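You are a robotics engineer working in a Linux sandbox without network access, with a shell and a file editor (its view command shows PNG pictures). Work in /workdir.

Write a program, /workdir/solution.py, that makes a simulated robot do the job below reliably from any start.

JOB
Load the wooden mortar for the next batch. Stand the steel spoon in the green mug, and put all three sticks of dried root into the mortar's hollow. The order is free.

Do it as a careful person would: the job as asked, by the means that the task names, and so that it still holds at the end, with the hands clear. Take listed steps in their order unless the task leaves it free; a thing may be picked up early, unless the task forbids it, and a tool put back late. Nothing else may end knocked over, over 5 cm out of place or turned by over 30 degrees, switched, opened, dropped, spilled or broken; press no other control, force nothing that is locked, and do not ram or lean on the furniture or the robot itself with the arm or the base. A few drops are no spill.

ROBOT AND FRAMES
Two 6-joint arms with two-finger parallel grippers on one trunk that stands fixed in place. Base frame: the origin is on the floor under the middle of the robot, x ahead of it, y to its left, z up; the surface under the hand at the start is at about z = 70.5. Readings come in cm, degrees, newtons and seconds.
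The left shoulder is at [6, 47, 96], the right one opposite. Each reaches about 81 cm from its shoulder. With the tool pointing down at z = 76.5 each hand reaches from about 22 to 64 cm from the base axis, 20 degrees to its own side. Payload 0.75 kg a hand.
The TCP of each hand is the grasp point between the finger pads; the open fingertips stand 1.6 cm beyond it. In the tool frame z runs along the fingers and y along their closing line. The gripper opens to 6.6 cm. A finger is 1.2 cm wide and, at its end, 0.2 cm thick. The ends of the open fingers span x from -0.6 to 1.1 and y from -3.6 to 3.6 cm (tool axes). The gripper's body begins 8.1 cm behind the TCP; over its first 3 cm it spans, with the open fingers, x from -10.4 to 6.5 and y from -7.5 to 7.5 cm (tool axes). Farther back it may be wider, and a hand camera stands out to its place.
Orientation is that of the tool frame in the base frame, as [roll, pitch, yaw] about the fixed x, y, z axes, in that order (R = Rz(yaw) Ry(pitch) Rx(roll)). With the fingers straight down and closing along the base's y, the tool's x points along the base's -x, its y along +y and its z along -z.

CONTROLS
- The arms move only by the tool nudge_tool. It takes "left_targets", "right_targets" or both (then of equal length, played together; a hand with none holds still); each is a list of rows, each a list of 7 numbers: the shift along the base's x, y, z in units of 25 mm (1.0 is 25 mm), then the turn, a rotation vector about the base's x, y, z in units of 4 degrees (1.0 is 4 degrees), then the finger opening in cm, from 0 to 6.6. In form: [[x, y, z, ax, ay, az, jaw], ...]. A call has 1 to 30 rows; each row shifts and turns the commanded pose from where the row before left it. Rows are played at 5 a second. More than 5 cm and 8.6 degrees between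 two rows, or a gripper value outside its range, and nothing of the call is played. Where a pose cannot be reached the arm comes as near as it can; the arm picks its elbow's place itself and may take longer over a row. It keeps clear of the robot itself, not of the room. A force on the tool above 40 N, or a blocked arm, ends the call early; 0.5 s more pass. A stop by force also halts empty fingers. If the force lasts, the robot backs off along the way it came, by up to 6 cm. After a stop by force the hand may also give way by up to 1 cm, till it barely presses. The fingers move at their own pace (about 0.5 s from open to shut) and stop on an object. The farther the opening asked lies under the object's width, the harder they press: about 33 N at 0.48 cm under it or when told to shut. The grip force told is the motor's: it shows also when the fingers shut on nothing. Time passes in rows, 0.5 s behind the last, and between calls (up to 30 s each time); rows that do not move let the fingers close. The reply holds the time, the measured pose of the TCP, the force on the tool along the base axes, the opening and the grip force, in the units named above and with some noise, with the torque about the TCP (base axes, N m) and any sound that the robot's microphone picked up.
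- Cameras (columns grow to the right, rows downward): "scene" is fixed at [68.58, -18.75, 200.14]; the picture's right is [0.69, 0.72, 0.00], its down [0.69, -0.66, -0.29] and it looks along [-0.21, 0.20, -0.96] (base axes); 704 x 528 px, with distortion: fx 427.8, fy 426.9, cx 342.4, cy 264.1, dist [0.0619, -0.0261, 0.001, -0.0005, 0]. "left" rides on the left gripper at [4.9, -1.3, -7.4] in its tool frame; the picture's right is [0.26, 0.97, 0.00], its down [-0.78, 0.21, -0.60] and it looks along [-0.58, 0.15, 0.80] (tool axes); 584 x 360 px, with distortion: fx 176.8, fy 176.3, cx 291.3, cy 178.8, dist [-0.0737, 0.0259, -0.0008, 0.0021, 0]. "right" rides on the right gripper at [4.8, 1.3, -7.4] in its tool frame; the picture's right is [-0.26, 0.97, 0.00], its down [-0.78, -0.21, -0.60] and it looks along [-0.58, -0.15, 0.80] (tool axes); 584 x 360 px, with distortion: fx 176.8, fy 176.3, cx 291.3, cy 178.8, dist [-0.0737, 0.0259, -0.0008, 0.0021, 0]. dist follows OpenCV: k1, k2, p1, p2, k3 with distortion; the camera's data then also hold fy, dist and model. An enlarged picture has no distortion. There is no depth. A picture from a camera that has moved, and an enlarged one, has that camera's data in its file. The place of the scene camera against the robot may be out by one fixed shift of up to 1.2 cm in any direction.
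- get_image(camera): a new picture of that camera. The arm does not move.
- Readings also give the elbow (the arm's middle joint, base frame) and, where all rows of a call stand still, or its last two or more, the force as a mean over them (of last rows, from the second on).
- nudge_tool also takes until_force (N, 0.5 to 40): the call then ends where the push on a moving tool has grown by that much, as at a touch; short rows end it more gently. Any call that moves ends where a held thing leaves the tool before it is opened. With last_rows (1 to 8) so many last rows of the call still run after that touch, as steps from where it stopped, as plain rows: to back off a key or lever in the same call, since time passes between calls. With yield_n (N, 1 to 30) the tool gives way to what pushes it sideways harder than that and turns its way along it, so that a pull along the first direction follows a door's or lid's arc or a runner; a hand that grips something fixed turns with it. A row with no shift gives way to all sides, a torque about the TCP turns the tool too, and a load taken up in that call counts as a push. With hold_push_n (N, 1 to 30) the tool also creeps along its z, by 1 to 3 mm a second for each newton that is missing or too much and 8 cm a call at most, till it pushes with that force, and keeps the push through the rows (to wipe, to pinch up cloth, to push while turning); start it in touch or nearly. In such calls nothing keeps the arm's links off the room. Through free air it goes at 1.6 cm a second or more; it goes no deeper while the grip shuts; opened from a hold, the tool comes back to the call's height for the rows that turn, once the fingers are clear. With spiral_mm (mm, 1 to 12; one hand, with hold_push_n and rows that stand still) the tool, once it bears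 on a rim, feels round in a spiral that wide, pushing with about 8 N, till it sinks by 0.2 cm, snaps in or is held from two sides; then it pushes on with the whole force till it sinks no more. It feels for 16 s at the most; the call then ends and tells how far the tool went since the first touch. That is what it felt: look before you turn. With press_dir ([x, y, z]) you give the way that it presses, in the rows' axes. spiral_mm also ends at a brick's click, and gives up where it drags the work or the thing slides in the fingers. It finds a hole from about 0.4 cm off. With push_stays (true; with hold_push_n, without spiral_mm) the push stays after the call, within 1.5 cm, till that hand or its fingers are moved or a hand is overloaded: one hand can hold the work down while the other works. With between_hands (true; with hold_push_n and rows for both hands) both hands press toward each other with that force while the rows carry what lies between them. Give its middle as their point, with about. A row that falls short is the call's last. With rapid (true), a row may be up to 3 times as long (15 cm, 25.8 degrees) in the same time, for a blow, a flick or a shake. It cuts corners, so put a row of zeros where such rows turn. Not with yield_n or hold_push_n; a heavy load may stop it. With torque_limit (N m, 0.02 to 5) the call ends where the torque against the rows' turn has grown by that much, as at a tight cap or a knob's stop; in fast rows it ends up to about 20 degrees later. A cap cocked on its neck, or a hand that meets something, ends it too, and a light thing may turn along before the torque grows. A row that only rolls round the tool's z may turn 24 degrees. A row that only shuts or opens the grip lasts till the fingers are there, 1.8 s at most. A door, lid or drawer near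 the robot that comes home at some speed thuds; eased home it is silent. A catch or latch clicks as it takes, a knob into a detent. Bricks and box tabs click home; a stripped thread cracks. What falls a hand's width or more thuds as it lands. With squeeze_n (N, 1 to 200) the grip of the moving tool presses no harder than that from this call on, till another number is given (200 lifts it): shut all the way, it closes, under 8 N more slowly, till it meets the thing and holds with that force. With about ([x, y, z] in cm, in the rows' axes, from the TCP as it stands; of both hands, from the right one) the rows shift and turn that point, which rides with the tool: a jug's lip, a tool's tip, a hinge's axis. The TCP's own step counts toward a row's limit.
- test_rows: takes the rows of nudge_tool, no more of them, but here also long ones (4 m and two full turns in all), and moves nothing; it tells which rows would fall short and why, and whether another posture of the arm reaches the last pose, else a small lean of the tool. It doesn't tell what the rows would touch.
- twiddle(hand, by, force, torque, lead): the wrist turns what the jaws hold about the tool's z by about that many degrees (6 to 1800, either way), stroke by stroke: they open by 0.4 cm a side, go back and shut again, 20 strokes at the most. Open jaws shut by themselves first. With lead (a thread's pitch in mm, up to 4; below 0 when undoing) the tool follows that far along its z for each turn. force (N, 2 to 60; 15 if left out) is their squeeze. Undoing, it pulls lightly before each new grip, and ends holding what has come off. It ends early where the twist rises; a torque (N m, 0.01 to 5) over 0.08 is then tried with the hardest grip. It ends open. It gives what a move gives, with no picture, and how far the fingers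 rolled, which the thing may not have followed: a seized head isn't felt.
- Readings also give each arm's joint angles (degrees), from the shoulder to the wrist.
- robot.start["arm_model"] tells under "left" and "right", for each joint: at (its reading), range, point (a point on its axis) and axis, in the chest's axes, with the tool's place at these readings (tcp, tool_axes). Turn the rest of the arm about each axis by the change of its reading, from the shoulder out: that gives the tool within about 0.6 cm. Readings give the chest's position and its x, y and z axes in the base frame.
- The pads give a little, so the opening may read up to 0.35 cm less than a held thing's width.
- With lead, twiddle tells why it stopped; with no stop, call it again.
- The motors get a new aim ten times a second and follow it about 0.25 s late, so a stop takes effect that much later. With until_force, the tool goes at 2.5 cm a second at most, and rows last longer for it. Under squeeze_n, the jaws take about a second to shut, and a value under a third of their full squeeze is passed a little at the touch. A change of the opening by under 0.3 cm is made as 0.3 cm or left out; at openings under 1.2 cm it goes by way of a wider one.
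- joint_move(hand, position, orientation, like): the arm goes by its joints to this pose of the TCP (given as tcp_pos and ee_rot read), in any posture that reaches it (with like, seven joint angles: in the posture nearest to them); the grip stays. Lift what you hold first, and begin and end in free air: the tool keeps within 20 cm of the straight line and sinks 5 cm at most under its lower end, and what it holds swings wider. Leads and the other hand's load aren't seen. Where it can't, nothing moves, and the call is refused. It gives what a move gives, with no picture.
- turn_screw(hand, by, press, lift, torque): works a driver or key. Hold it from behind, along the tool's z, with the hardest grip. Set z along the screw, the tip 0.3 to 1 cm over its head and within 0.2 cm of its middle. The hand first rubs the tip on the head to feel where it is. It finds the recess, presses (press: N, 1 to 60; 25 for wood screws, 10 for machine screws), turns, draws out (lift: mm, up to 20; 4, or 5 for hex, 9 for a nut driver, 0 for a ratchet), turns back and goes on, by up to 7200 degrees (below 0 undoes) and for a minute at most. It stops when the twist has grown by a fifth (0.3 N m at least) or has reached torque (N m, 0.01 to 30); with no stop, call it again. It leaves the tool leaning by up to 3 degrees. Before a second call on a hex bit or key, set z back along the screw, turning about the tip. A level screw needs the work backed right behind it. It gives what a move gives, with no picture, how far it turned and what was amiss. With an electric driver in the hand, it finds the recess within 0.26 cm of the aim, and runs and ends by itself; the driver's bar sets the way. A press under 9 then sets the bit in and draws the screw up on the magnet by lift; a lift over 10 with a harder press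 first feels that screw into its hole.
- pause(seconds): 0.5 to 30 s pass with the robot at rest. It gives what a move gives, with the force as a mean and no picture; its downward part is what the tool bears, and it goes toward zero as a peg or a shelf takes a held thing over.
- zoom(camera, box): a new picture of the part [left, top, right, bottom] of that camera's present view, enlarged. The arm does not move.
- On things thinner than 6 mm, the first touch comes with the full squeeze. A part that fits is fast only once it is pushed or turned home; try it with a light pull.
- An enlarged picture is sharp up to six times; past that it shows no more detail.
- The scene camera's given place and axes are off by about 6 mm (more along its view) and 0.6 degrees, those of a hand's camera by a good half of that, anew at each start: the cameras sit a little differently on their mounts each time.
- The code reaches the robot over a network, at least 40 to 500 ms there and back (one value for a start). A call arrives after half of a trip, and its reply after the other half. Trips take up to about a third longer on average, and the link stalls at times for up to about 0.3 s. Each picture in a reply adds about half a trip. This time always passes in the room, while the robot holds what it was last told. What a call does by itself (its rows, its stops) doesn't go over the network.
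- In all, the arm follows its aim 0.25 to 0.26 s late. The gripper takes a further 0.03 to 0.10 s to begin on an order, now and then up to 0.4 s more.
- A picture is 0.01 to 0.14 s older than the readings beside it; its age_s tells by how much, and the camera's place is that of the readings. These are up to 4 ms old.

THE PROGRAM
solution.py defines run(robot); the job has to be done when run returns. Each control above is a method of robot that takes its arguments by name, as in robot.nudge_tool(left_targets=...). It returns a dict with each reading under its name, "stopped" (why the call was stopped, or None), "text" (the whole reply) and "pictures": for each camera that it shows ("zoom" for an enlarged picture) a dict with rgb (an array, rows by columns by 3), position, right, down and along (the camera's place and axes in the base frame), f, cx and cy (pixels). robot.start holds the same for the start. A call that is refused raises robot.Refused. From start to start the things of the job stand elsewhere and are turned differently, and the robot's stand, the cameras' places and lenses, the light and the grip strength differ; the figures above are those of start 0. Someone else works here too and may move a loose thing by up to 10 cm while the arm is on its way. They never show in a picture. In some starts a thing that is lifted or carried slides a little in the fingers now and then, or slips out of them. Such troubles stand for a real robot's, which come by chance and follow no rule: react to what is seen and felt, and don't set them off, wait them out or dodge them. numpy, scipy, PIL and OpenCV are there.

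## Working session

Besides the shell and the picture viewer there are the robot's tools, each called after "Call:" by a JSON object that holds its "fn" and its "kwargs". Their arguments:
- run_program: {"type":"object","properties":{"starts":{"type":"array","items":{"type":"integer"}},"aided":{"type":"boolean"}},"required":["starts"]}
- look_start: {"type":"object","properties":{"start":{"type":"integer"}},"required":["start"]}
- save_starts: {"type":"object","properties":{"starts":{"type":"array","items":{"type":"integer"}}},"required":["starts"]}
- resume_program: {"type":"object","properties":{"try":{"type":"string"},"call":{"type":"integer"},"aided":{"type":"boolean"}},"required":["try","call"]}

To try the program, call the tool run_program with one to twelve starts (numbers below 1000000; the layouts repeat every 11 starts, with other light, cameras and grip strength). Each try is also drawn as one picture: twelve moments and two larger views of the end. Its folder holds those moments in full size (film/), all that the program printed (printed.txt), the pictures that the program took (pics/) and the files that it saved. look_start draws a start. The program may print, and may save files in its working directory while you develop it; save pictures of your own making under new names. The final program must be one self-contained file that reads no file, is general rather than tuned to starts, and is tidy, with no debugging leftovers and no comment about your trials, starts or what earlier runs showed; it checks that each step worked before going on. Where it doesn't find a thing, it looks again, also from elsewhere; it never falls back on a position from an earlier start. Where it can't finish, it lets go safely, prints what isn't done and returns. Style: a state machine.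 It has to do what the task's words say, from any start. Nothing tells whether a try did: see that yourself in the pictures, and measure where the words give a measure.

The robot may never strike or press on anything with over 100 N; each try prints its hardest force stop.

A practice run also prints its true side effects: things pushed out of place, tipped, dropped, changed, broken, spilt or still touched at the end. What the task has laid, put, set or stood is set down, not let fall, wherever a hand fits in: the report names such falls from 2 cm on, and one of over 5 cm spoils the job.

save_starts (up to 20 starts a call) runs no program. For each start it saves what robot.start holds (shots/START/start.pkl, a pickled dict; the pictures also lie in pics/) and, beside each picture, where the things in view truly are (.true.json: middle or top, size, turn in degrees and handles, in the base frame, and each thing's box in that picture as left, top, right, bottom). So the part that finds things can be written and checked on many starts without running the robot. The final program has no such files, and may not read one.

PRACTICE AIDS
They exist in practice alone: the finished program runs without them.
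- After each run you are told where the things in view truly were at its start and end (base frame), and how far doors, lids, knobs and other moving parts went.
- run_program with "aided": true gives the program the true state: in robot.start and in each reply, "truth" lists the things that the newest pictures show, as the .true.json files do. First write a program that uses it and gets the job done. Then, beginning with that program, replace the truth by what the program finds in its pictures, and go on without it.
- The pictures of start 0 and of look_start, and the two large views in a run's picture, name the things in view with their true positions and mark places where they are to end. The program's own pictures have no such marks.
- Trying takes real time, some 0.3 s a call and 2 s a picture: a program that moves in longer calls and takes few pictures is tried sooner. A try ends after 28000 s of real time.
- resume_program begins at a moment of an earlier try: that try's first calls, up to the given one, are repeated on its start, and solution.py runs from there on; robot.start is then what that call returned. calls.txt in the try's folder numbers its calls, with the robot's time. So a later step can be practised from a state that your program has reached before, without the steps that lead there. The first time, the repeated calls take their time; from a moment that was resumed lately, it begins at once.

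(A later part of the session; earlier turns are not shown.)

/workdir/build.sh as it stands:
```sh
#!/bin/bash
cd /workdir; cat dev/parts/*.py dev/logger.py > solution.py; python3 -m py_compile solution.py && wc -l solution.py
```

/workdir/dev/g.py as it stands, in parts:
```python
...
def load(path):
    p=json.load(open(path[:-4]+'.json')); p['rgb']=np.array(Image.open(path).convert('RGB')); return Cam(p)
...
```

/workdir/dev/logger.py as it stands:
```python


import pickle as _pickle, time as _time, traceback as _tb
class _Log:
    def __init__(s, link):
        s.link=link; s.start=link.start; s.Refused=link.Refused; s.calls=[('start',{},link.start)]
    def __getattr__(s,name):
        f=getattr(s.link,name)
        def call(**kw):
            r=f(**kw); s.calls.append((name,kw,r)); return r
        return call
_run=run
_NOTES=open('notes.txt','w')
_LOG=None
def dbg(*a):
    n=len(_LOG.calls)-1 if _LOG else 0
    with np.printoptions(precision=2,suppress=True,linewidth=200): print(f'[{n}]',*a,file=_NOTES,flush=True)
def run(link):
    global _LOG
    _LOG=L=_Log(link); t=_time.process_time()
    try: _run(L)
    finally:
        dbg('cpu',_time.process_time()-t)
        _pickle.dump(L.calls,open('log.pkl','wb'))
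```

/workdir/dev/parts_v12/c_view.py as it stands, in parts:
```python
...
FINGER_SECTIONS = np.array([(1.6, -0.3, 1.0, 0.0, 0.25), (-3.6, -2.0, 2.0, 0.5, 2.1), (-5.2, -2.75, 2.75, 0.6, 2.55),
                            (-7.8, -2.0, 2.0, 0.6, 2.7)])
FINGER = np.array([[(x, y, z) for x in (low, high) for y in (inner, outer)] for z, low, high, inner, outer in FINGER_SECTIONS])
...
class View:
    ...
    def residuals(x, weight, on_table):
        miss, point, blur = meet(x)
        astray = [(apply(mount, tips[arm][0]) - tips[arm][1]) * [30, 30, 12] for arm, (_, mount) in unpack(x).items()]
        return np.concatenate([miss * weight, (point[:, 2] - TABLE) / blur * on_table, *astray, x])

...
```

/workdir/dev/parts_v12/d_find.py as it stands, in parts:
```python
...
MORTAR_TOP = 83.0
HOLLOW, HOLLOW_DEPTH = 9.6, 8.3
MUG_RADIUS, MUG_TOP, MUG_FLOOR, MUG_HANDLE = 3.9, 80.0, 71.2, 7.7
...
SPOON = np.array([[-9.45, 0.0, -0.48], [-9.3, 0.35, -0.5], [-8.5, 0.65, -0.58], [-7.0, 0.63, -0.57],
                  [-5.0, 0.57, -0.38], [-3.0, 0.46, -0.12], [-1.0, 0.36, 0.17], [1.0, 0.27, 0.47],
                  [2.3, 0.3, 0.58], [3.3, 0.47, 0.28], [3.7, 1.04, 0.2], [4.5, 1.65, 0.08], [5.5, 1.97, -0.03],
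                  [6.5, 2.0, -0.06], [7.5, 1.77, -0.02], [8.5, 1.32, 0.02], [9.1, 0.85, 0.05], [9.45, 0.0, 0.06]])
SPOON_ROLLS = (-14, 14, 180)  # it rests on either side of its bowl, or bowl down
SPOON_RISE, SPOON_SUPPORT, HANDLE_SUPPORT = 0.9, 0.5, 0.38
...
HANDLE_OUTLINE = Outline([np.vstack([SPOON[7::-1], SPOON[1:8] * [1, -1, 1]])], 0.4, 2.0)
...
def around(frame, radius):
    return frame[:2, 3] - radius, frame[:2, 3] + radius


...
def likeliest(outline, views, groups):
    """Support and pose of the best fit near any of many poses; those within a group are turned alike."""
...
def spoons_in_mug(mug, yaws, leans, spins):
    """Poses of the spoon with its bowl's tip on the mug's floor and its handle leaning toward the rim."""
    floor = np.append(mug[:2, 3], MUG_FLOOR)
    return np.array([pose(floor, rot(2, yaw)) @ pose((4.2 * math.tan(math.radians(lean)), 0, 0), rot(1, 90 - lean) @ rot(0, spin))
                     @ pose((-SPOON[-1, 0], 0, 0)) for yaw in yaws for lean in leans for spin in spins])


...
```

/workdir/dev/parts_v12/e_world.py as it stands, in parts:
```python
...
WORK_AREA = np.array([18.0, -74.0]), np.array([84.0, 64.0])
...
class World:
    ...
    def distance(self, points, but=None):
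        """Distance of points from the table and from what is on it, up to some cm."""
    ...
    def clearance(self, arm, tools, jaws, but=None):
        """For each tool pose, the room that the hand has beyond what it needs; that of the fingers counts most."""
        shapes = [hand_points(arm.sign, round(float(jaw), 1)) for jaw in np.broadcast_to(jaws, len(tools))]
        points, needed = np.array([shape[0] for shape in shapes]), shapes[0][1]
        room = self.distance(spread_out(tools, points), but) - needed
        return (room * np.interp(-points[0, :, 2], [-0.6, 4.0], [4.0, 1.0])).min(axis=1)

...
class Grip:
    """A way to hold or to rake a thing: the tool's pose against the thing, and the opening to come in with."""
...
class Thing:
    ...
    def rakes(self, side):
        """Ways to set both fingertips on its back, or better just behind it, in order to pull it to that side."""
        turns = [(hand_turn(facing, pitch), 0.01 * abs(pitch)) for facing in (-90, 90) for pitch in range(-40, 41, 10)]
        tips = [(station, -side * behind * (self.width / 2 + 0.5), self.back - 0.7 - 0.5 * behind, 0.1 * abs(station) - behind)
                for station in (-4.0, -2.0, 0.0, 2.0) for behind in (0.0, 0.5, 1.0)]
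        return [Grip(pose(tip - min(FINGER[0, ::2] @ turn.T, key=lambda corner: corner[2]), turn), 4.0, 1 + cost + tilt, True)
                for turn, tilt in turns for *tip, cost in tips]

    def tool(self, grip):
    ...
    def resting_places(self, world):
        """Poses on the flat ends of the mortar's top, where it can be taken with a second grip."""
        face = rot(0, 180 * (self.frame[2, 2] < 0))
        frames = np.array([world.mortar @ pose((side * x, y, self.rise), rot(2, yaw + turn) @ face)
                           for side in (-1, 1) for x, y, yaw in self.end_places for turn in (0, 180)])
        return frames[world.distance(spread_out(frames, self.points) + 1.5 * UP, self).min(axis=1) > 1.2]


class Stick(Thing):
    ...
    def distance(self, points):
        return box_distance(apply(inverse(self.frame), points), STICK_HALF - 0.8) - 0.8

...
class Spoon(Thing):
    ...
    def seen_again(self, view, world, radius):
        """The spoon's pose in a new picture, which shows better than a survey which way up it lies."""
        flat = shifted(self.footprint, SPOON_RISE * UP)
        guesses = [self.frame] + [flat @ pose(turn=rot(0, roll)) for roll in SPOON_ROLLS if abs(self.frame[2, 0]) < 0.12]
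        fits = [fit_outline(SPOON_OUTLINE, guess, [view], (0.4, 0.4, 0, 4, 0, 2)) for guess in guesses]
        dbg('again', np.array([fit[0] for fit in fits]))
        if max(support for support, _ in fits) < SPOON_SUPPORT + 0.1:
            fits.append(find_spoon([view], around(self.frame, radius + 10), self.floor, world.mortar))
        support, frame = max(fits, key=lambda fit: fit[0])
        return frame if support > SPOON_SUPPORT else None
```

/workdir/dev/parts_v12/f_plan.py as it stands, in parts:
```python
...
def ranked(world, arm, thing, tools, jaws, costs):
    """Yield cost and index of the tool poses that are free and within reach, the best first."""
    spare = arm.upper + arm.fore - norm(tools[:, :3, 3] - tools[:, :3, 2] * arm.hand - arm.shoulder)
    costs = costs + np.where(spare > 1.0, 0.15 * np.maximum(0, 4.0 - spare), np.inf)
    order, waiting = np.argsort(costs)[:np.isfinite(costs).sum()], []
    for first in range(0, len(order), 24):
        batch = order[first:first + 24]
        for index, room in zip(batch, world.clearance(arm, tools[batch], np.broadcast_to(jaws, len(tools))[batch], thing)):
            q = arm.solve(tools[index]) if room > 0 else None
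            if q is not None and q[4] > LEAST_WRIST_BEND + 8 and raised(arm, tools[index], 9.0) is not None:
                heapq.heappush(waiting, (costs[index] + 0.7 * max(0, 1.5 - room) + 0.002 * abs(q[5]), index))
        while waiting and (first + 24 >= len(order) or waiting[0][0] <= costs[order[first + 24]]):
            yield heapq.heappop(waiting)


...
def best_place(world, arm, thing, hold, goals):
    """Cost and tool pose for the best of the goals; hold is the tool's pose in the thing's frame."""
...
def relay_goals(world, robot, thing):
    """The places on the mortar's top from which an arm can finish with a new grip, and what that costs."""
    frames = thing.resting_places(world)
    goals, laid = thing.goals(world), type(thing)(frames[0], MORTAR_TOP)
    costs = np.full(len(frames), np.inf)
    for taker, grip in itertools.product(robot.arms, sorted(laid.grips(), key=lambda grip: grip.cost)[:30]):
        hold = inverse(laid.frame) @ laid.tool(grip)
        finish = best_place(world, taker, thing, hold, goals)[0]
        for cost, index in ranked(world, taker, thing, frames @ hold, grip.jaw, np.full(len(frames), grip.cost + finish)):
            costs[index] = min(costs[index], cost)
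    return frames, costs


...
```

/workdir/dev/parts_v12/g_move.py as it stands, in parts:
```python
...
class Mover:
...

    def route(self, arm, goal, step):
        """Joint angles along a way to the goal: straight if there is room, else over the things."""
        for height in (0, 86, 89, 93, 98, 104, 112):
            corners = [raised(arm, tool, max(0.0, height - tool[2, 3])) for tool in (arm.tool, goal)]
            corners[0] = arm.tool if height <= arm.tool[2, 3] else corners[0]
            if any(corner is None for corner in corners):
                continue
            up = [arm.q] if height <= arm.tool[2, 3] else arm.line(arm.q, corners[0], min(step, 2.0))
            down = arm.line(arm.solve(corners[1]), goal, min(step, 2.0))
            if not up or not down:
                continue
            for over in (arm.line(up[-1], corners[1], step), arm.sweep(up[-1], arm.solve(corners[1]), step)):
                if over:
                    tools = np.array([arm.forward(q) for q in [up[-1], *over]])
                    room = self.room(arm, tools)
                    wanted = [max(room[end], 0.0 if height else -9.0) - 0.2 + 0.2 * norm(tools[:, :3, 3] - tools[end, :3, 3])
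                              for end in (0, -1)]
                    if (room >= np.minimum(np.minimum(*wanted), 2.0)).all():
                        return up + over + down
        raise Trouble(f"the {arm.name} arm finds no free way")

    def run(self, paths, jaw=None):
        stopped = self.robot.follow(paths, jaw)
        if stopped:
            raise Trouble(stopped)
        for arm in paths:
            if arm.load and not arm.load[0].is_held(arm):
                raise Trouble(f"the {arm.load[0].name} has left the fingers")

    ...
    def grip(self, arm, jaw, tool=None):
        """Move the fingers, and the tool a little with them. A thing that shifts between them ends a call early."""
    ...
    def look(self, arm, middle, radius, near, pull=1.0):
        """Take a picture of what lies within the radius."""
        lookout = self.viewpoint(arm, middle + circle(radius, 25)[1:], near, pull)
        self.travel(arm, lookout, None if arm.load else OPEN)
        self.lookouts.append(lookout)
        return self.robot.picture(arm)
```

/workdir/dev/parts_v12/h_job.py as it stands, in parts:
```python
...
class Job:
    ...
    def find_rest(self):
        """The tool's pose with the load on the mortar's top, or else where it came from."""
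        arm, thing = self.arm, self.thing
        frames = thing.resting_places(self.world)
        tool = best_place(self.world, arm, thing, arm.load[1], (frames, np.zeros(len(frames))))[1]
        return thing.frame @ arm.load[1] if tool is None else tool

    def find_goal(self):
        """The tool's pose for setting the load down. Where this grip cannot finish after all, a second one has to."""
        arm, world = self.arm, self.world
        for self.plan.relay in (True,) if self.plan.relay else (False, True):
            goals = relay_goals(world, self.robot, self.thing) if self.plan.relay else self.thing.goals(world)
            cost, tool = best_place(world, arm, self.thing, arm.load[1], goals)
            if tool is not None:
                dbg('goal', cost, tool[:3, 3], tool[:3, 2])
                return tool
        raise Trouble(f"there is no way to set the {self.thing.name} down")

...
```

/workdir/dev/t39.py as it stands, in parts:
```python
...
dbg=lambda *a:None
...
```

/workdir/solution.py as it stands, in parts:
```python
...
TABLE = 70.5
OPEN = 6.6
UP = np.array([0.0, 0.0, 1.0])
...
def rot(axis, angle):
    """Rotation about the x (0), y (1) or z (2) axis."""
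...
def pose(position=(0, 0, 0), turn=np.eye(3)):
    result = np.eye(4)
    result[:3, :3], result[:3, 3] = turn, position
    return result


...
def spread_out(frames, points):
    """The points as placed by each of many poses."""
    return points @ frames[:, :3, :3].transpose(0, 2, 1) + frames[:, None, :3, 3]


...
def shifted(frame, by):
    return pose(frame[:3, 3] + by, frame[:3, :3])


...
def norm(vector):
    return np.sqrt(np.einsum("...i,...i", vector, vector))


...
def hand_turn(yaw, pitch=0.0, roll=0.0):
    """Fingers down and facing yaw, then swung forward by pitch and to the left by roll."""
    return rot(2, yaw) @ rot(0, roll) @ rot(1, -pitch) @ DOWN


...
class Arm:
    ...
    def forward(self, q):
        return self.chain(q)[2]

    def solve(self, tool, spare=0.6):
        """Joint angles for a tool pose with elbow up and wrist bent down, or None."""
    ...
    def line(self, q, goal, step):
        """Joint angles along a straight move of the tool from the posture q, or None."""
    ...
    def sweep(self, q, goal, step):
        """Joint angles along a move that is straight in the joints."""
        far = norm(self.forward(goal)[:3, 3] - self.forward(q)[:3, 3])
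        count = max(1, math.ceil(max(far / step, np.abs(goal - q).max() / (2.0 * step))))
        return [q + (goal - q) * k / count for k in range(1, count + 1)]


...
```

```bash
cd /workdir && cat dev/parts/d_find.py
```

```text
# ------------------------------------------------------------------------------------ shapes

MORTAR_HALF = np.array([18.0, 11.6])
MORTAR_TOP = 83.0
HOLLOW, HOLLOW_DEPTH = 9.6, 8.3
MUG_RADIUS, MUG_TOP, MUG_FLOOR, MUG_HANDLE = 3.9, 80.0, 71.2, 7.7
STICK_HALF = np.array([4.9, 1.5, 1.15])
LARGEST_PATCH = 130.0  # square cm; all the sticks together cover less
TUBS = ((10.6, 90.2), (16.5, 80.5))  # radius and height of the rims of the pail and the basin
# The spoon from the end of its handle to the tip of its bowl: station, half width, height.
SPOON = np.array([[-9.45, 0.0, -0.48], [-9.3, 0.35, -0.5], [-8.5, 0.65, -0.58], [-7.0, 0.63, -0.57],
                  [-5.0, 0.57, -0.38], [-3.0, 0.46, -0.12], [-1.0, 0.36, 0.17], [1.0, 0.27, 0.47],
                  [2.3, 0.3, 0.58], [3.3, 0.47, 0.28], [3.7, 1.04, 0.2], [4.5, 1.65, 0.08], [5.5, 1.97, -0.03],
                  [6.5, 2.0, -0.06], [7.5, 1.77, -0.02], [8.5, 1.32, 0.02], [9.1, 0.85, 0.05], [9.45, 0.0, 0.06]])
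SPOON_ROLLS = (-14, 14, 180)  # it rests on either side of its bowl, or bowl down
SPOON_RISE, SPOON_SUPPORT, HANDLE_SUPPORT = 0.9, 0.5, 0.38


class Outline:
    """Evenly spaced points along lines; crosswise adds weight to the parts that run along y."""

    def __init__(self, lines, spacing, crosswise=0.0):
        points, along = [], []
        for line in lines:
            run = np.concatenate([[0.0], np.cumsum(norm(np.diff(line, axis=0)))])
            at = np.linspace(0, run[-1], round(run[-1] / spacing) + 1)
            ends = np.column_stack([np.interp(at, run, values) for values in line.T])
            points.append((ends[1:] + ends[:-1]) / 2)
            along.append(unit(np.diff(ends, axis=0)))
        self.points, self.along = np.vstack(points), np.vstack(along)
        self.weight = 1 + crosswise * np.abs(self.along[:, 1])
        self.weight /= self.weight.sum()


def circle(radius, count=72):
    angles = np.linspace(0, 2 * np.pi, count)
    return np.column_stack([radius * np.cos(angles), radius * np.sin(angles), np.zeros(count)])


def rectangle(half):
    return np.array([[1, 1, 0], [-1, 1, 0], [-1, -1, 0], [1, -1, 0], [1, 1, 0]]) * [half[0], half[1], 0.0]


HOLLOW_OUTLINE = Outline([circle(HOLLOW)], 0.8)
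BLOCK_OUTLINE = Outline([rectangle(MORTAR_HALF - [0.3, 0.5])], 1.0)
MUG_OUTLINE = Outline([circle(MUG_RADIUS - 0.1)], 0.5)
SPOON_OUTLINE = Outline([np.vstack([SPOON, SPOON[-2::-1] * [1, -1, 1]])], 0.4, 2.0)
HANDLE_OUTLINE = Outline([np.vstack([SPOON[7::-1], SPOON[1:8] * [1, -1, 1]])], 0.4, 2.0)


# ------------------------------------------------------------------------------------ finding

def edges(rgb, valid, blur=0.8):
    """Edges as complex numbers: twice the angle of the edge's normal, and a strength that levels off at 1."""
    smooth = cv2.GaussianBlur(np.sqrt(rgb.astype(np.float32)), (0, 0), blur)
    slope = cv2.Sobel(smooth, -1, 1, 0, scale=0.125) + 1j * cv2.Sobel(smooth, -1, 0, 1, scale=0.125)
    doubled = (slope * slope).mean(axis=2)
    return doubled / (np.abs(doubled) + 0.04) * cv2.erode(valid.astype(np.uint8), np.ones((5, 5), np.uint8))


def tan(rgb, valid=None):
    """1 for the colour of the roots, 0 for wood, steel, cloth and table."""
    red, green, blue = np.moveaxis(rgb, -1, 0)
    warmth = np.minimum(red, 1.25 * green) - np.maximum(blue, 2.5 * green - 1.6 * red)
    return np.clip(10 * warmth / (red + 40) - 0.9, 0, 1)


def green(rgb, valid=None):
    return np.clip(8 * (rgb[..., 1] - np.maximum(rgb[..., 0], rgb[..., 2])) / (rgb[..., 1] + 25) - 0.4, 0, 1)


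def red(rgb, valid=None):
    return np.clip(8 * (rgb[..., 0] - 2 * np.maximum(rgb[..., 1], rgb[..., 2])) / (rgb[..., 0] + 40), 0, 1)


def bright(rgb, valid):
    """1 for what is as bright as a root against the dark hollow, 0 for the hollow and the powder in it."""
    light = rgb[..., 0] + rgb[..., 1] - 0.6 * rgb[..., 2]
    dark, brightest = np.percentile(light[valid] if valid.any() else light, [25, 96])
    return np.clip(5 * light / max(brightest, 5.2 * dark, 1.0) - 2.5, 0, 1)


def sample(image, pixels, how=cv2.INTER_LINEAR):
    flat = pixels.reshape(-1, pixels.shape[-2], 2).astype(np.float32)
    return cv2.remap(image, flat, None, how).reshape(pixels.shape[:-1] + image.shape[2:])


def behind_mortar(mortar, eye, points):
    """Which of the points the mortar's wood hides from the eye."""
    local = inverse(mortar)
    start, ray = apply(local, eye), (points - eye) @ local[:3, :3].T + 1e-6
    low, high = np.append(-MORTAR_HALF, TABLE - MORTAR_TOP), np.append(MORTAR_HALF, -0.3)
    first, second = (low - start) / ray, (high - start) / ray
    enter, leave = np.minimum(first, second).max(-1), np.maximum(first, second).min(-1)
    in_hollow = (norm(start + enter[..., None] * ray) < HOLLOW - 0.5) & (norm(start + ray) < HOLLOW)
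    return (enter < leave) & (enter < 1) & (leave > 0) & ~in_hollow


def around(frame, radius):
    return frame[:2, 3] - radius, frame[:2, 3] + radius


class Plane:
    """A level grid onto which pictures are drawn; columns run along x, rows along y."""

    def __init__(self, area, height, step):
        self.step = step
        x, y = np.meshgrid(*(np.arange(low, high, step) for low, high in zip(*area)))
        self.points = np.stack([x, y, np.full_like(x, height)], -1)

    def fused(self, views, feature, mortar=None):
        """Mean of a feature over the pictures, and how much of a view of each cell they give."""
        total, seen = 0.0, 0.0
        for view in views:
            pixels = view.project(self.points)
            ray = view.eye - self.points
            steep = ray[..., 2] / norm(ray)
            valid = sample(view.free, pixels, cv2.INTER_NEAREST) > 0
            if mortar is not None:
                valid &= ~behind_mortar(mortar, view.eye, self.points)
            weight = valid * np.clip(2.5 * steep - 0.75, 0.0, 1.0)
            total = total + feature(sample(view.colours(), pixels), valid) * weight
            seen = seen + weight
        return total / np.maximum(seen, 0.3), seen

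    def under_stick(self, frame, margin):
        return (np.abs(apply(inverse(frame), self.points)[..., :2]) < STICK_HALF[:2] + margin).all(-1)

    def peaks(self, scores, yaws, count, apart):
        """Best poses in a stack of score maps, one map for each yaw."""
        best, which, found = scores.max(axis=0), scores.argmax(axis=0), []
        for _ in range(count):
            cell = np.unravel_index(best.argmax(), best.shape)
            found.append((float(best[cell]), pose(self.points[cell], rot(2, yaws[which[cell]]))))
            best[norm(self.points - self.points[cell]) < apart] = -1e3
        return found

    def outline_scores(self, field, outline, yaws):
        """How well the edges follow an outline, for each place and yaw."""
        half = math.ceil(norm(outline.points).max() / self.step) + 1
        parts = [cv2.GaussianBlur(part.astype(np.float32), (0, 0), 1.0) for part in (field.real, field.imag)]
        scores = []
        for yaw in yaws:
            points, along = outline.points @ rot(2, yaw).T, outline.along @ rot(2, yaw).T
            cells = np.round(points[:, :2] / self.step).astype(int) + half
            kernel = np.zeros((2 * half + 1,) * 2, np.complex64)
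            np.add.at(kernel, (cells[:, 1], cells[:, 0]), -(along[:, 0] + 1j * along[:, 1])**2 * outline.weight)
            scores.append(sum(cv2.filter2D(part, -1, np.ascontiguousarray(weights), borderType=cv2.BORDER_CONSTANT)
                              for part, weights in zip(parts, (kernel.real, kernel.imag))))
        return np.array(scores)

    def bar_scores(self, field, seen, yaws, in_view=0.8):
        """How much fuller a stick's footprint is than the band around it, for each place and yaw."""
        half = math.ceil(7.0 / self.step)
        cells = np.stack(np.meshgrid(*[np.arange(-half, half + 1) * self.step] * 2), -1)
        seen = np.clip(seen / 0.3, 0, 1).astype(np.float32)

        def mean(mask, least):
            total, share = (cv2.filter2D(part, -1, (mask / mask.sum()).astype(np.float32), borderType=cv2.BORDER_CONSTANT)
                            for part in (field.astype(np.float32), seen))
            return total / np.maximum(share, least)

        scores = []
        for yaw in yaws:
            gap = (np.abs(cells @ rot(2, yaw)[:2, :2]) - STICK_HALF[:2]).max(-1)
            band = np.clip(gap / 0.4, 0, 1) * np.clip((1.4 - gap) / 0.4, 0, 1)
            scores.append(mean(np.clip(0.5 - gap / 0.4, 0, 1), in_view) - mean(band, 0.6))
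        return np.array(scores)


def edge_support(outline, frames, views, blur):
    """For each pose, the mean strength of the edges that lie along the outline in the pictures."""
    points = spread_out(frames, outline.points)
    along = outline.along @ frames[0, :3, :3].T
    total, seen = 0.0, 0.0
    for view in views:
        first = view.project(points[0])
        visible = sample(view.free, first, cv2.INTER_NEAREST) * outline.weight
        if visible.sum() > 0.2:
            dx, dy = unit(view.project(points[0] + 0.05 * along) - first).T
            wanted = np.column_stack([dy * dy - dx * dx, -2 * dx * dy]) * visible[:, None]
            total = total + (sample(view.edges(blur), view.project(points)) * wanted).sum(axis=(1, 2))
            seen += visible.sum()
    return total / max(seen, 0.45) + np.zeros(len(frames))


def refine(score, frame, spread, rounds=10, count=90):
    """The pose near frame with the best score; spread gives the shifts and turns to try, in its own axes."""
    random = np.random.default_rng(0)
    free = np.flatnonzero(spread)
    scale = np.array(spread, float)[free]
    mean, cover = np.zeros(len(free)), np.eye(len(free))
    for done in np.linspace(0, 1, rounds):
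        tries = np.vstack([mean, random.multivariate_normal(mean, cover, count)])
        steps = np.zeros((len(tries), 6))
        steps[:, free] = tries * scale
        frames = np.tile(np.eye(4), (len(tries), 1, 1))
        frames[:, :3, :3], frames[:, :3, 3] = turn_of(steps[:, 3:]), steps[:, :3]
        frames = frame @ frames
        scores = score(frames, 2.0 if done < 0.35 else 0.7)
        elite = tries[np.argsort(-scores + 0.002 * (tries**2).sum(1))[:count // 6]]
        mean, cover = elite.mean(axis=0), 0.3 * cover + 0.8 * np.atleast_2d(np.cov(elite.T))
    return float(scores[0]), frames[0]


def fit_outline(outline, frame, views, spread):
    return refine(lambda frames, blur: edge_support(outline, frames, views, blur), frame, spread)


def find_ring(views, outline, area, height, step):
    """Support and pose of the likeliest level rings of that size, the best first."""
    plane = Plane(area, height, step)
    scores = plane.outline_scores(plane.fused(views, edges)[0], outline, [0.0])
    return sorted((fit_outline(outline, frame, views, (step, step, 0.3 * (len(views) > 2), 0, 0, 0))
                   for _, frame in plane.peaks(scores, [0.0], 3, 2.0)), key=lambda fit: -fit[0])


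def find_mortar(views, area, known=None):
    """The middle of the mortar's top, with x along the block; a known mortar that has not moved keeps its yaw."""
    support, hollow = find_ring(views, HOLLOW_OUTLINE, area, MORTAR_TOP - 0.4, 0.25)[0]
    dbg('hollow', support, hollow[:3, 3])
    if support < 0.45:
        return None
    centre = np.append(hollow[:2, 3], MORTAR_TOP)
    if known is not None and norm(centre - known[:3, 3]) < 1.5:
        return pose(centre, known[:3, :3])
    plane, yaws = Plane(around(hollow, 24), MORTAR_TOP - 0.4, 0.25), np.arange(0, 180, 3.0)
    scores = plane.outline_scores(plane.fused(views, edges)[0], BLOCK_OUTLINE, yaws)
    block = plane.peaks(scores - (norm(plane.points - centre) > 1.5), yaws, 1, 1.0)[0][1]
    return pose(centre, fit_outline(BLOCK_OUTLINE, block, views, (0.3, 0.3, 0, 0, 0, 2))[1][:3, :3])


def balance_colours(arm, views, mortar):
    """Set the camera's gains so that the mortar's bare wood looks grey."""
    points = apply(mortar, [(x, y, 0) for x in (-16, -14, -12, 12, 14, 16) for y in range(-8, 9, 2)])
    colours = []
    for view in views:
        pixels = view.project(points[None])
        if view.arm is arm:
            colours += list(sample(view.rgb, pixels)[sample(view.free, pixels, cv2.INTER_NEAREST) > 0])
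    if len(colours) > 20:
        colours = np.array(colours, np.float32) + 1
        arm.white = 160 / np.median(colours[:, 1]) * np.median(colours[:, 1:2] / colours, axis=0)


def find_mug(views, area):
    """The middle of the mug's rim, with x toward the handle."""
    for support, rim in find_ring(views, MUG_OUTLINE, area, MUG_TOP, 0.2):
        plane = Plane(around(rim, 9), MUG_TOP - 2.5, 0.25)
        glaze = ndimage.gaussian_filter(plane.fused(views, green)[0], 2)
        away = (plane.points - rim[:3, 3])[..., :2]
        dbg('mug', support, rim[:3, 3], glaze.sum() * plane.step**2)
        if support > 0.5 and glaze.sum() * plane.step**2 > 2.0:
            handle = np.argmax(glaze * (np.abs(norm(away) - MUG_HANDLE + 1.2) < 0.5))
            return pose(np.append(rim[:2, 3], MUG_TOP), rot(2, heading(away.reshape(-1, 2)[handle])))
    return None


def mug_is_gone(view, mug):
    """Whether a picture from close by shows that the mug's rim is not at its place. The fingers may hide it."""
    in_view = sample(view.free, view.project(apply(mug, MUG_OUTLINE.points)), cv2.INTER_NEAREST).mean()
    support, rim = fit_outline(MUG_OUTLINE, mug, [view], (0.5, 0.5, 0.3, 0, 0, 0))
    dbg('rim', support, in_view, (rim - mug)[:3, 3])
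    return in_view > 0.45 and (support < 0.45 or norm((rim - mug)[:2, 3]) > 2.0)


def find_tubs(views):
    """Rim and radius of the pail and the basin that stand behind the work."""
    tubs = []
    for radius, height in TUBS:
        support, rim = find_ring(views, Outline([circle(radius)], 1.0), ((30, -85), (105, 85)), height, 0.5)[0]
        if support > 0.45:
            tubs.append((rim[:3, 3], radius))
    return tubs


def find_spoon(views, area, floor, mortar):
    """Support and pose of the likeliest spoon that lies on a level surface, bowl up or down."""
    plane, yaws = Plane(area, floor + SPOON_RISE, 0.2), np.arange(0, 360, 3.0)
    scores = plane.outline_scores(plane.fused(views, edges, mortar)[0], SPOON_OUTLINE, yaws)
    fits = []
    for _, frame in plane.peaks(scores, yaws, 3, 2.0):
        clear = [view for view in views if behind_mortar(mortar, view.eye, apply(frame, SPOON)).mean() < 0.35]
        spread = (0.4, 0.3, 0.4, 5, 4, 2) if len(clear) > 1 else (0.4, 0.3, 0, 5, 0, 2)
        fits += [fit_outline(SPOON_OUTLINE, frame @ pose(turn=rot(0, roll)), clear, spread) for roll in SPOON_ROLLS]
    dbg('spoon', floor, np.array([fit[0] for fit in fits]))
    return max(fits, key=lambda fit: fit[0])


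def find_sticks(views, area, floor, mortar):
    """Poses of the sticks that lie on the table, or on the mortar's top, the clearest first."""
    plane, yaws = Plane(area, floor + 1.5, 0.2), np.arange(0, 180, 4.0)
    field, seen = plane.fused(views, tan, mortar if floor == TABLE else None)
    if floor == TABLE:
        # The brush is tan as well, but it has a red tip.
        patches = ndimage.label(field > 0.4)[0]
        painted = ndimage.binary_dilation(ndimage.binary_erosion(plane.fused(views, red)[0] > 0.5), iterations=6)
        large = np.flatnonzero(np.bincount(patches.ravel()) * plane.step**2 > LARGEST_PATCH)
        field[np.isin(patches, [*patches[painted], *large]) & (patches > 0)] = 0
    else:
        local = apply(inverse(mortar), plane.points)[..., :2]
        field *= (np.abs(local) < MORTAR_HALF + 3).all(-1) & (norm(local) > HOLLOW - 1)
    found = []
    while len(found) < 3:
        score, frame = plane.peaks(plane.bar_scores(field, seen, yaws), yaws, 1, 1.0)[0]
        dbg('stick', floor, score, frame[:2, 3], heading(frame[:, 0]))
        if score < 0.5:
            break
        found.append(shifted(frame, UP * (STICK_HALF[2] - 1.5)))
        field[plane.under_stick(frame, 0.6)] = 0
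    return found


def likeliest(outline, views, groups):
    """Support and pose of the best fit near any of many poses; those within a group are turned alike."""
    frames = np.concatenate(groups)
    rough = np.concatenate([edge_support(outline, group, views, 2.0) for group in groups])
    fits = [fit_outline(outline, frames[index], views, (0.4, 0.4, 0.4, 12, 3, 3)) for index in np.argsort(-rough)[:4]]
    dbg('leaning', np.array([fit[0] for fit in fits]))
    return max(fits, key=lambda fit: fit[0])


def find_spoon_in_hollow(views, mortar):
    """Support and pose of the likeliest spoon that has one end in the hollow and leans on its rim."""
    rims = [(math.sqrt(HOLLOW**2 - y**2), y, 0.3) for y in np.arange(-6.0, 6.1, 0.5)]
    groups, turns = [], [pose(turn=rot(2, end) @ rot(0, face)) for end in (0, 180) for face in (0, 180)]
    for slope in range(22, 50, 5):
        sine, cosine = math.sin(math.radians(slope)), math.cos(math.radians(slope))
        inside = [min(2 * rim[0] * cosine, HOLLOW_DEPTH / sine) for rim in rims]
        frames = np.array([pose(rim, rot(1, -slope)) @ pose((SPOON[-1, 0] - length, 0, 0)) for rim, length in zip(rims, inside)])
        groups += [mortar @ pose(turn=rot(2, yaw)) @ frames @ turn for yaw in range(0, 360, 5) for turn in turns]
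    return likeliest(SPOON_OUTLINE, sorted(views, key=lambda view: unit(mortar[:3, 3] - view.eye)[2])[:6], groups)


def spoons_in_mug(mug, yaws, leans, spins):
    """Poses of the spoon with its bowl's tip on the mug's floor and its handle leaning toward the rim."""
    floor = np.append(mug[:2, 3], MUG_FLOOR)
    return np.array([pose(floor, rot(2, yaw)) @ pose((4.2 * math.tan(math.radians(lean)), 0, 0), rot(1, 90 - lean) @ rot(0, spin))
                     @ pose((-SPOON[-1, 0], 0, 0)) for yaw in yaws for lean in leans for spin in spins])


def spoon_stands(views, mug):
    """Whether the spoon's handle sticks out of the mug, with its face or its edge against the rim."""
    return any(likeliest(HANDLE_OUTLINE, views, spoons_in_mug(mug, range(0, 360, 6), leans, spins)[:, None])[0] > HANDLE_SUPPORT
               for leans, spins in (((24, 30, 36), (0, 180)), ((14, 21, 28, 35), (90, 270))))


def find_laid_stick(views, mortar, known):
    """Pose of a stick in the hollow, other than the known ones, or None. There the sticks are the brightest things."""
    best, yaws = (0.0, None), np.arange(0, 180, 4.0)
    for height in (76.8, 78.2, 79.6):
        plane = Plane(around(mortar, HOLLOW + 2), height, 0.2)
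        field, seen = plane.fused(views, bright, mortar)
        for frame in known:
            hidden = plane.under_stick(frame, 0.4)
            field[hidden] = seen[hidden] = 0
        best = max(best, plane.peaks(plane.bar_scores(field, seen, yaws, 0.6), yaws, 1, 1.0)[0], key=lambda fit: fit[0])
    dbg('laid', best[0], best[1] is not None and (best[1][:3, 3], heading(best[1][:, 0])))
    return best[1] if best[0] > 0.35 else None


def stick_is_laid(views, mortar, frame):
    plane = Plane(around(mortar, HOLLOW + 2), frame[2, 3] + STICK_HALF[2], 0.2)
    dbg('still laid', plane.fused(views, bright, mortar)[0][plane.under_stick(frame, 0.0)].mean())
    return plane.fused(views, bright, mortar)[0][plane.under_stick(frame, 0.0)].mean() > 0.25
```

```bash
cd /workdir && awk 'length>120 && !/^ *dbg\(/ {print FILENAME":"FNR": "$0}' dev/parts/*.py | sed 's#dev/parts/##'; python3 -m pyflakes solution.py 2>&1 | head -3; python3 - <<'EOF'
import ast,re,collections
s=open('/workdir/solution.py').read(); t=ast.parse(s)
names=collections.Counter(re.findall(r'[A-Za-z_][A-Za-z_0-9]*',s))
defs=set()
for n in ast.walk(t):
    if isinstance(n,(ast.FunctionDef,ast.ClassDef)): defs.add(n.name)
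    if isinstance(n,ast.Name) and isinstance(n.ctx,ast.Store): defs.add(n.id)
    if isinstance(n,ast.Attribute) and isinstance(n.ctx,ast.Store): defs.add(n.attr)
print([d for d in defs if names[d]<2])
for f in ast.walk(t):
    if isinstance(f,ast.FunctionDef):
        st={n.id for n in ast.walk(f) if isinstance(n,ast.Name) and isinstance(n.ctx,ast.Store)}|{a.arg for a in f.args.args}
        ld={n.id for n in ast.walk(f) if isinstance(n,ast.Name) and isinstance(n.ctx,ast.Load)}
        if st-ld-{'_','self'}: print(f.name,st-ld-{'_','self'})
EOF
```

```text
c_view.py:8: FINGER = np.array([[(x, y, z) for x in (low, high) for y in (inner, outer)] for z, low, high, inner, outer in FINGER_SECTIONS])
c_view.py:61:             self.edge_maps[blur] = cv2.GaussianBlur(np.dstack([found.real, found.imag]).astype(np.float32), (0, 0), blur)
c_view.py:98:     points, looks = cv2.SIFT_create(1200, contrastThreshold=0.012, enable_precise_upscale=True).detectAndCompute(grey, mask)
c_view.py:179:         near = (blur < 200) & (np.abs(height) < 3) & (point[:, 0] > 25) & (point[:, 0] < 90) & (np.abs(point[:, 1]) < 60)
c_view.py:182:         slopes = np.column_stack([(residuals(x + 1e-3 * step, weight, on_table) - now) / 1e-3 for step in np.eye(len(x))])
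d_find.py:161:             total, share = (cv2.filter2D(part, -1, (mask / mask.sum()).astype(np.float32), borderType=cv2.BORDER_CONSTANT)
d_find.py:332:         frames = np.array([pose(rim, rot(1, -slope)) @ pose((SPOON[-1, 0] - length, 0, 0)) for rim, length in zip(rims, inside)])
d_find.py:340:     return np.array([pose(floor, rot(2, yaw)) @ pose((4.2 * math.tan(math.radians(lean)), 0, 0), rot(1, 90 - lean) @ rot(0, spin))
d_find.py:346:     return any(likeliest(HANDLE_OUTLINE, views, spoons_in_mug(mug, range(0, 360, 6), leans, spins)[:, None])[0] > HANDLE_SUPPORT
e_world.py:75:         self.sticks = [Stick(frame, floor) for floor, area in ((MORTAR_TOP, around(self.mortar, 28)), (TABLE, WORK_AREA))
e_world.py:155:         """How bad it would be to lose a load at the points: high up, toward the table's front edge, or over the hollow."""
e_world.py:207:         tips = [(station, -side * behind * (self.width / 2 + 0.5), self.back - 0.7 - 0.5 * behind, 0.1 * abs(station) - behind)
e_world.py:209:         return [Grip(pose(tip - min(FINGER[0, ::2] @ turn.T, key=lambda corner: corner[2]), turn), 4.0, 1 + cost + tilt, True)
e_world.py:232:     end_places = [(14.0, y, 90) for y in (-5.5, -3, 0, 3, 5.5)] + [(12.5, 7, 135), (12.5, -7, 45), (11.5, 8.5, 0), (11.5, -8.5, 0)]
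e_world.py:233:     points = np.array([(x, y, z) for x in np.linspace(-4.8, 4.8, 7) for y, z in ((-1.4, -0.5), (-0.6, -1.15), (0.6, -1.15), (1.4, -0.5))])
e_world.py:293:                 for station in (1.0, -2.0, -3.0, -5.0, -7.0) for facing in (0, 180) for lean in (-34, -22, -10, 0, 10, 18, 26, 34)
e_world.py:304:         guesses = [self.frame] + [flat @ pose(turn=rot(0, roll)) for roll in SPOON_ROLLS if abs(self.frame[2, 0]) < 0.12]
f_plan.py:20:     """The pose higher by so much, drawn toward the shoulder near the end of the reach, where friction feels like a blow."""
f_plan.py:34:         for index, room in zip(batch, world.clearance(arm, tools[batch], np.broadcast_to(jaws, len(tools))[batch], thing)):
f_plan.py:80:         for cost, index in ranked(world, taker, thing, frames @ hold, grip.jaw, np.full(len(frames), grip.cost + finish)):
f_plan.py:115:                     if arm.solve(tools[-1], spare=2.5) is not None and world.clearance(arm, tools, OPEN, thing).min() > 0:
g_move.py:44:                     wanted = [max(room[end], 0.0 if height else -9.0) - 0.2 + 0.2 * norm(tools[:, :3, 3] - tools[end, :3, 3])
g_move.py:98:         free = arm.line(arm.q, back, 1.0) and self.room(arm, back[None])[0] > min(0.0, self.room(arm, arm.tool[None])[0])
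h_job.py:67:             self.mover.run({arm: arm.sweep(arm.q, arm.solve(station(place)), 4.0) for arm, place in zip(arms, pair)}, OPEN)
h_job.py:205:         view = self.mover.look(arm, site[:3, 3], MUG_RADIUS + 1 if self.to_mug else HOLLOW, near, 3.0 if to_hollow else 1.0)
python3.13: No module named pyflakes
[]
tan {'valid'}
green {'valid'}
red {'valid'}
find_goal {'cost'}
```

```bash
cd /workdir && python3 - <<'EOF'
def sub(f,*pairs):
    p='dev/parts/'+f; s=open(p).read()
    for a,b in pairs:
        assert s.count(a)==1,(f,a,s.count(a)); s=s.replace(a,b)
    open(p,'w').write(s)
sub('c_view.py',
('''FINGER = np.array([[(x, y, z) for x in (low, high) for y in (inner, outer)] for z, low, high, inner, outer in FINGER_SECTIONS])''',
'''FINGER = np.array([[(x, y, z) for x in (low, high) for y in (inner, outer)]
                   for z, low, high, inner, outer in FINGER_SECTIONS])'''),
('''            self.edge_maps[blur] = cv2.GaussianBlur(np.dstack([found.real, found.imag]).astype(np.float32), (0, 0), blur)''',
'''            parts = np.dstack([found.real, found.imag]).astype(np.float32)
            self.edge_maps[blur] = cv2.GaussianBlur(parts, (0, 0), blur)'''),
('''    points, looks = cv2.SIFT_create(1200, contrastThreshold=0.012, enable_precise_upscale=True).detectAndCompute(grey, mask)''',
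'''    detector = cv2.SIFT_create(1200, contrastThreshold=0.012, enable_precise_upscale=True)
    points, looks = detector.detectAndCompute(grey, mask)'''),
('''        near = (blur < 200) & (np.abs(height) < 3) & (point[:, 0] > 25) & (point[:, 0] < 90) & (np.abs(point[:, 1]) < 60)''',
'''        near = (blur < 200) & (np.abs(point - [57.5, 0.0, TABLE]) < [32.5, 60.0, 3.0]).all(axis=1)'''),
('''        slopes = np.column_stack([(residuals(x + 1e-3 * step, weight, on_table) - now) / 1e-3 for step in np.eye(len(x))])''',
'''        slopes = np.column_stack([residuals(x + 1e-3 * step, weight, on_table) - now for step in np.eye(len(x))]) / 1e-3'''))
sub('d_find.py',
('''            total, share = (cv2.filter2D(part, -1, (mask / mask.sum()).astype(np.float32), borderType=cv2.BORDER_CONSTANT)
''','''            kernel = (mask / mask.sum()).astype(np.float32)
            total, share = (cv2.filter2D(part, -1, kernel, borderType=cv2.BORDER_CONSTANT)
'''),
('''        frames = np.array([pose(rim, rot(1, -slope)) @ pose((SPOON[-1, 0] - length, 0, 0)) for rim, length in zip(rims, inside)])''',
'''        frames = np.array([pose(rim, rot(1, -slope)) @ pose((SPOON[-1, 0] - length, 0, 0))
                           for rim, length in zip(rims, inside)])'''),
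('''    return np.array([pose(floor, rot(2, yaw)) @ pose((4.2 * math.tan(math.radians(lean)), 0, 0), rot(1, 90 - lean) @ rot(0, spin))
                     @ pose((-SPOON[-1, 0], 0, 0)) for yaw in yaws for lean in leans for spin in spins])''',
'''    tips = [pose((4.2 * math.tan(math.radians(lean)), 0, 0), rot(1, 90 - lean) @ rot(0, spin))
            for lean in leans for spin in spins]
    return np.array([pose(floor, rot(2, yaw)) @ tip @ pose((-SPOON[-1, 0], 0, 0)) for yaw in yaws for tip in tips])'''),
('''    return any(likeliest(HANDLE_OUTLINE, views, spoons_in_mug(mug, range(0, 360, 6), leans, spins)[:, None])[0] > HANDLE_SUPPORT
               for leans, spins in (((24, 30, 36), (0, 180)), ((14, 21, 28, 35), (90, 270))))''',
'''    guesses = (spoons_in_mug(mug, range(0, 360, 6), leans, spins)
               for leans, spins in (((24, 30, 36), (0, 180)), ((14, 21, 28, 35), (90, 270))))
    return any(likeliest(HANDLE_OUTLINE, views, frames[:, None])[0] > HANDLE_SUPPORT for frames in guesses)'''),
('''def tan(rgb, valid=None):
    """1 for the colour of the roots, 0 for wood, steel, cloth and table."""
    red, green, blue = np.moveaxis(rgb, -1, 0)
    warmth = np.minimum(red, 1.25 * green) - np.maximum(blue, 2.5 * green - 1.6 * red)
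    return np.clip(10 * warmth / (red + 40) - 0.9, 0, 1)
''','''def tan(rgb, _valid):
    """1 for the colour of the roots, 0 for wood, steel, cloth and table."""
    r, g, b = np.moveaxis(rgb, -1, 0)
    warmth = np.minimum(r, 1.25 * g) - np.maximum(b, 2.5 * g - 1.6 * r)
    return np.clip(10 * warmth / (r + 40) - 0.9, 0, 1)
'''),
('''def green(rgb, valid=None):
    return np.clip(8 * (rgb[..., 1] - np.maximum(rgb[..., 0], rgb[..., 2])) / (rgb[..., 1] + 25) - 0.4, 0, 1)''',
'''def green(rgb, _valid):
    r, g, b = np.moveaxis(rgb, -1, 0)
    return np.clip(8 * (g - np.maximum(r, b)) / (g + 25) - 0.4, 0, 1)'''),
('''def red(rgb, valid=None):
    return np.clip(8 * (rgb[..., 0] - 2 * np.maximum(rgb[..., 1], rgb[..., 2])) / (rgb[..., 0] + 40), 0, 1)''',
'''def red(rgb, _valid):
    r, g, b = np.moveaxis(rgb, -1, 0)
    return np.clip(8 * (r - 2 * np.maximum(g, b)) / (r + 40), 0, 1)'''))
sub('e_world.py',
('''        self.sticks = [Stick(frame, floor) for floor, area in ((MORTAR_TOP, around(self.mortar, 28)), (TABLE, WORK_AREA))
''','''        surfaces = (MORTAR_TOP, around(self.mortar, 28)), (TABLE, WORK_AREA)
        self.sticks = [Stick(frame, floor) for floor, area in surfaces
'''),
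('''"""How bad it would be to lose a load at the points: high up, toward the table's front edge, or over the hollow."""''',
'''"""How bad it is to lose a load at the points: high up, toward the table's front edge, or over the hollow."""'''),
('''        turns = [(hand_turn(facing, pitch), 0.01 * abs(pitch)) for facing in (-90, 90) for pitch in range(-40, 41, 10)]
        tips = [(station, -side * behind * (self.width / 2 + 0.5), self.back - 0.7 - 0.5 * behind, 0.1 * abs(station) - behind)
                for station in (-4.0, -2.0, 0.0, 2.0) for behind in (0.0, 0.5, 1.0)]
        return [Grip(pose(tip - min(FINGER[0, ::2] @ turn.T, key=lambda corner: corner[2]), turn), 4.0, 1 + cost + tilt, True)
                for turn, tilt in turns for *tip, cost in tips]
''','''        found = []
        for facing, pitch in itertools.product((-90, 90), range(-40, 41, 10)):
            turn = hand_turn(facing, pitch)
            lowest = min(FINGER[0, ::2] @ turn.T, key=lambda corner: corner[2])
            for station, behind in itertools.product((-4.0, -2.0, 0.0, 2.0), (0.0, 0.5, 1.0)):
                tip = np.array([station, -side * behind * (self.width / 2 + 0.5), self.back - 0.7 - 0.5 * behind])
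                cost = 1 + 0.1 * abs(station) + 0.01 * abs(pitch) - behind
                found.append(Grip(pose(tip - lowest, turn), 4.0, cost, rakes=True))
        return found
'''),
('''        """Poses on the flat ends of the mortar's top, where it can be taken with a second grip."""''',
'''        """Poses on the flat ends of the mortar's top, for a second grip; those that are taken cost infinitely much."""'''),
('''        return frames[world.distance(spread_out(frames, self.points) + 1.5 * UP, self).min(axis=1) > 1.2]''',
'''        room = world.distance(spread_out(frames, self.points) + 1.5 * UP, self).min(axis=1)
        return frames, np.where(room > 1.2, 0.0, np.inf)'''),
('''    end_places = [(14.0, y, 90) for y in (-5.5, -3, 0, 3, 5.5)] + [(12.5, 7, 135), (12.5, -7, 45), (11.5, 8.5, 0), (11.5, -8.5, 0)]
    points = np.array([(x, y, z) for x in np.linspace(-4.8, 4.8, 7) for y, z in ((-1.4, -0.5), (-0.6, -1.15), (0.6, -1.15), (1.4, -0.5))])
''','''    end_places = [*((14.0, y, 90) for y in (-5.5, -3, 0, 3, 5.5)),
                  (12.5, 7, 135), (12.5, -7, 45), (11.5, 8.5, 0), (11.5, -8.5, 0)]
    points = np.array([(x, y, z) for x in np.linspace(-4.8, 4.8, 7)
                       for y, z in ((-1.4, -0.5), (-0.6, -1.15), (0.6, -1.15), (1.4, -0.5))])
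'''),
('''                for station in (1.0, -2.0, -3.0, -5.0, -7.0) for facing in (0, 180) for lean in (-34, -22, -10, 0, 10, 18, 26, 34)
                for roll in (-35, -24, -14, -7, 0, 7, 14, 24, 35)]''',
'''                for station in (1.0, -2.0, -3.0, -5.0, -7.0) for facing in (0, 180)
                for lean in (-34, -22, -10, 0, 10, 18, 26, 34) for roll in (-35, -24, -14, -7, 0, 7, 14, 24, 35)]'''),
('''        flat = shifted(self.footprint, SPOON_RISE * UP)
        guesses = [self.frame] + [flat @ pose(turn=rot(0, roll)) for roll in SPOON_ROLLS if abs(self.frame[2, 0]) < 0.12]
''','''        guesses = [self.frame]
        if abs(self.frame[2, 0]) < 0.12:
            guesses += [self.footprint @ pose(SPOON_RISE * UP, rot(0, roll)) for roll in SPOON_ROLLS]
'''))
sub('f_plan.py',
('''"""The pose higher by so much, drawn toward the shoulder near the end of the reach, where friction feels like a blow."""''',
'''"""The pose higher by so much, drawn toward the shoulder near full reach, where friction feels like a blow."""'''),
('''    order, waiting = np.argsort(costs)[:np.isfinite(costs).sum()], []
''','''    jaws, order, waiting = np.broadcast_to(jaws, len(tools)), np.argsort(costs)[:np.isfinite(costs).sum()], []
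'''),
('''world.clearance(arm, tools[batch], np.broadcast_to(jaws, len(tools))[batch], thing)''','''world.clearance(arm, tools[batch], jaws[batch], thing)'''),
('''    frames = thing.resting_places(world)
    goals, laid''','''    frames, taken = thing.resting_places(world)
    goals, laid'''),
('''frames @ hold, grip.jaw, np.full(len(frames), grip.cost + finish)):''','''frames @ hold, grip.jaw, taken + grip.cost + finish):'''),
('''                    if arm.solve(tools[-1], spare=2.5) is not None and world.clearance(arm, tools, OPEN, thing).min() > 0:
''','''                    in_reach = arm.solve(tools[-1], spare=2.5) is not None
                    if in_reach and world.clearance(arm, tools, OPEN, thing).min() > 0:
'''))
sub('g_move.py',
('''                    tools = np.array([arm.forward(q) for q in [up[-1], *over]])
                    room = self.room(arm, tools)
                    wanted = [max(room[end], 0.0 if height else -9.0) - 0.2 + 0.2 * norm(tools[:, :3, 3] - tools[end, :3, 3])
                              for end in (0, -1)]
                    if (room >= np.minimum(np.minimum(*wanted), 2.0)).all():
                        return up + over + down
''','''                    return up + over + down
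'''),
('''                if over:
''','''                if over and self.is_free(arm, [up[-1], *over], 0.0 if height else -9.0):
'''),
('''    def route(self, arm, goal, step):
''','''    def is_free(self, arm, path, least):
        """Whether a path has 2 cm of room; toward its ends it may taper to what there is, but not below least."""
        tools = np.array([arm.forward(q) for q in path])
        room = self.room(arm, tools)
        wanted = [max(room[end], least) - 0.2 + 0.2 * norm(tools[:, :3, 3] - tools[end, :3, 3]) for end in (0, -1)]
        return (room >= np.minimum(np.minimum(*wanted), 2.0)).all()

    def route(self, arm, goal, step):
'''),
('''        free = arm.line(arm.q, back, 1.0) and self.room(arm, back[None])[0] > min(0.0, self.room(arm, arm.tool[None])[0])
''','''        room_here, room_there = self.room(arm, np.array([arm.tool, back]))
        free = arm.line(arm.q, back, 1.0) and room_there > min(0.0, room_here)
'''))
sub('h_job.py',
('''            self.mover.run({arm: arm.sweep(arm.q, arm.solve(station(place)), 4.0) for arm, place in zip(arms, pair)}, OPEN)
''','''            paths = {arm: arm.sweep(arm.q, arm.solve(station(place)), 4.0) for arm, place in zip(arms, pair)}
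            self.mover.run(paths, OPEN)
'''),
('''        frames = thing.resting_places(self.world)
        tool = best_place(self.world, arm, thing, arm.load[1], (frames, np.zeros(len(frames))))[1]
''','''        tool = best_place(self.world, arm, thing, arm.load[1], thing.resting_places(self.world))[1]
'''),
('''        for self.plan.relay in (True,) if self.plan.relay else (False, True):
            goals = relay_goals(world, self.robot, self.thing) if self.plan.relay else self.thing.goals(world)
            cost, tool = best_place(world, arm, self.thing, arm.load[1], goals)
            if tool is not None:
                dbg('goal', cost, tool[:3, 3], tool[:3, 2])
                return tool
''','''        for relay in (True,) if self.plan.relay else (False, True):
            goals = relay_goals(world, self.robot, self.thing) if relay else self.thing.goals(world)
            tool = best_place(world, arm, self.thing, arm.load[1], goals)[1]
            if tool is not None:
                dbg('goal', relay, tool[:3, 3], tool[:3, 2])
                self.plan.relay = relay
                return tool
'''),
('''        view = self.mover.look(arm, site[:3, 3], MUG_RADIUS + 1 if self.to_mug else HOLLOW, near, 3.0 if to_hollow else 1.0)
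''','''        radius = MUG_RADIUS + 1 if self.to_mug else HOLLOW
        view = self.mover.look(arm, site[:3, 3], radius, near, 3.0 if to_hollow else 1.0)
'''))
EOF
./final.sh; awk 'length>120' solution.py; grep -n "tan(\|green(\|red(\|, tan\|, green\|, red" solution.py | cut -c1-120; OMP_NUM_THREADS=1 python3 dev/t39.py | cut -c1-70 | tail -6
```

```text
1680 solution.py
505:def tan(rgb, _valid):
512:def green(rgb, _valid):
517:def red(rgb, _valid):
696:        glaze = ndimage.gaussian_filter(plane.fused(views, green)[0], 2)
736:    field, seen = plane.fused(views, tan, mortar if floor == TABLE else None)
740:        painted = ndimage.binary_dilation(ndimage.binary_erosion(plane.fused(views, red)[0] > 0.5), iterations=6)
780:    tips = [pose((4.2 * math.tan(math.radians(lean)), 0, 0), rot(1, 90 - lean) @ rot(0, spin))
912:        rest = self.lowered(above[None], Stick.points, None, 0.6)[0]
968:    def lowered(self, frames, points, but, overlap=0.0):
1066:        frames = world.lowered(frames, self.points, self)
021_start78 right False -1.1 [-0.29  0.18 -0.94] (array([ 3.47, -3.6 ,
021_start78 right False 2.9 [ 0.01 -0.01 -1.  ] None False 0.3s
020_start79 right False -4.5 [ 0.01  0.64 -0.77] (array([-0.11, -7.  ,
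020_start79 right False 0.9 [-0.2   0.24 -0.95] None False 0.2s
023_start81 right False -3.5 [-0.23  0.6  -0.77] (array([ 2.29, -6.09,
023_start81 right False 3.4 [ 0.07  0.   -1.  ] None False 0.7s
```

```bash
cd /workdir && ./build.sh
```

```text
1723 solution.py
```

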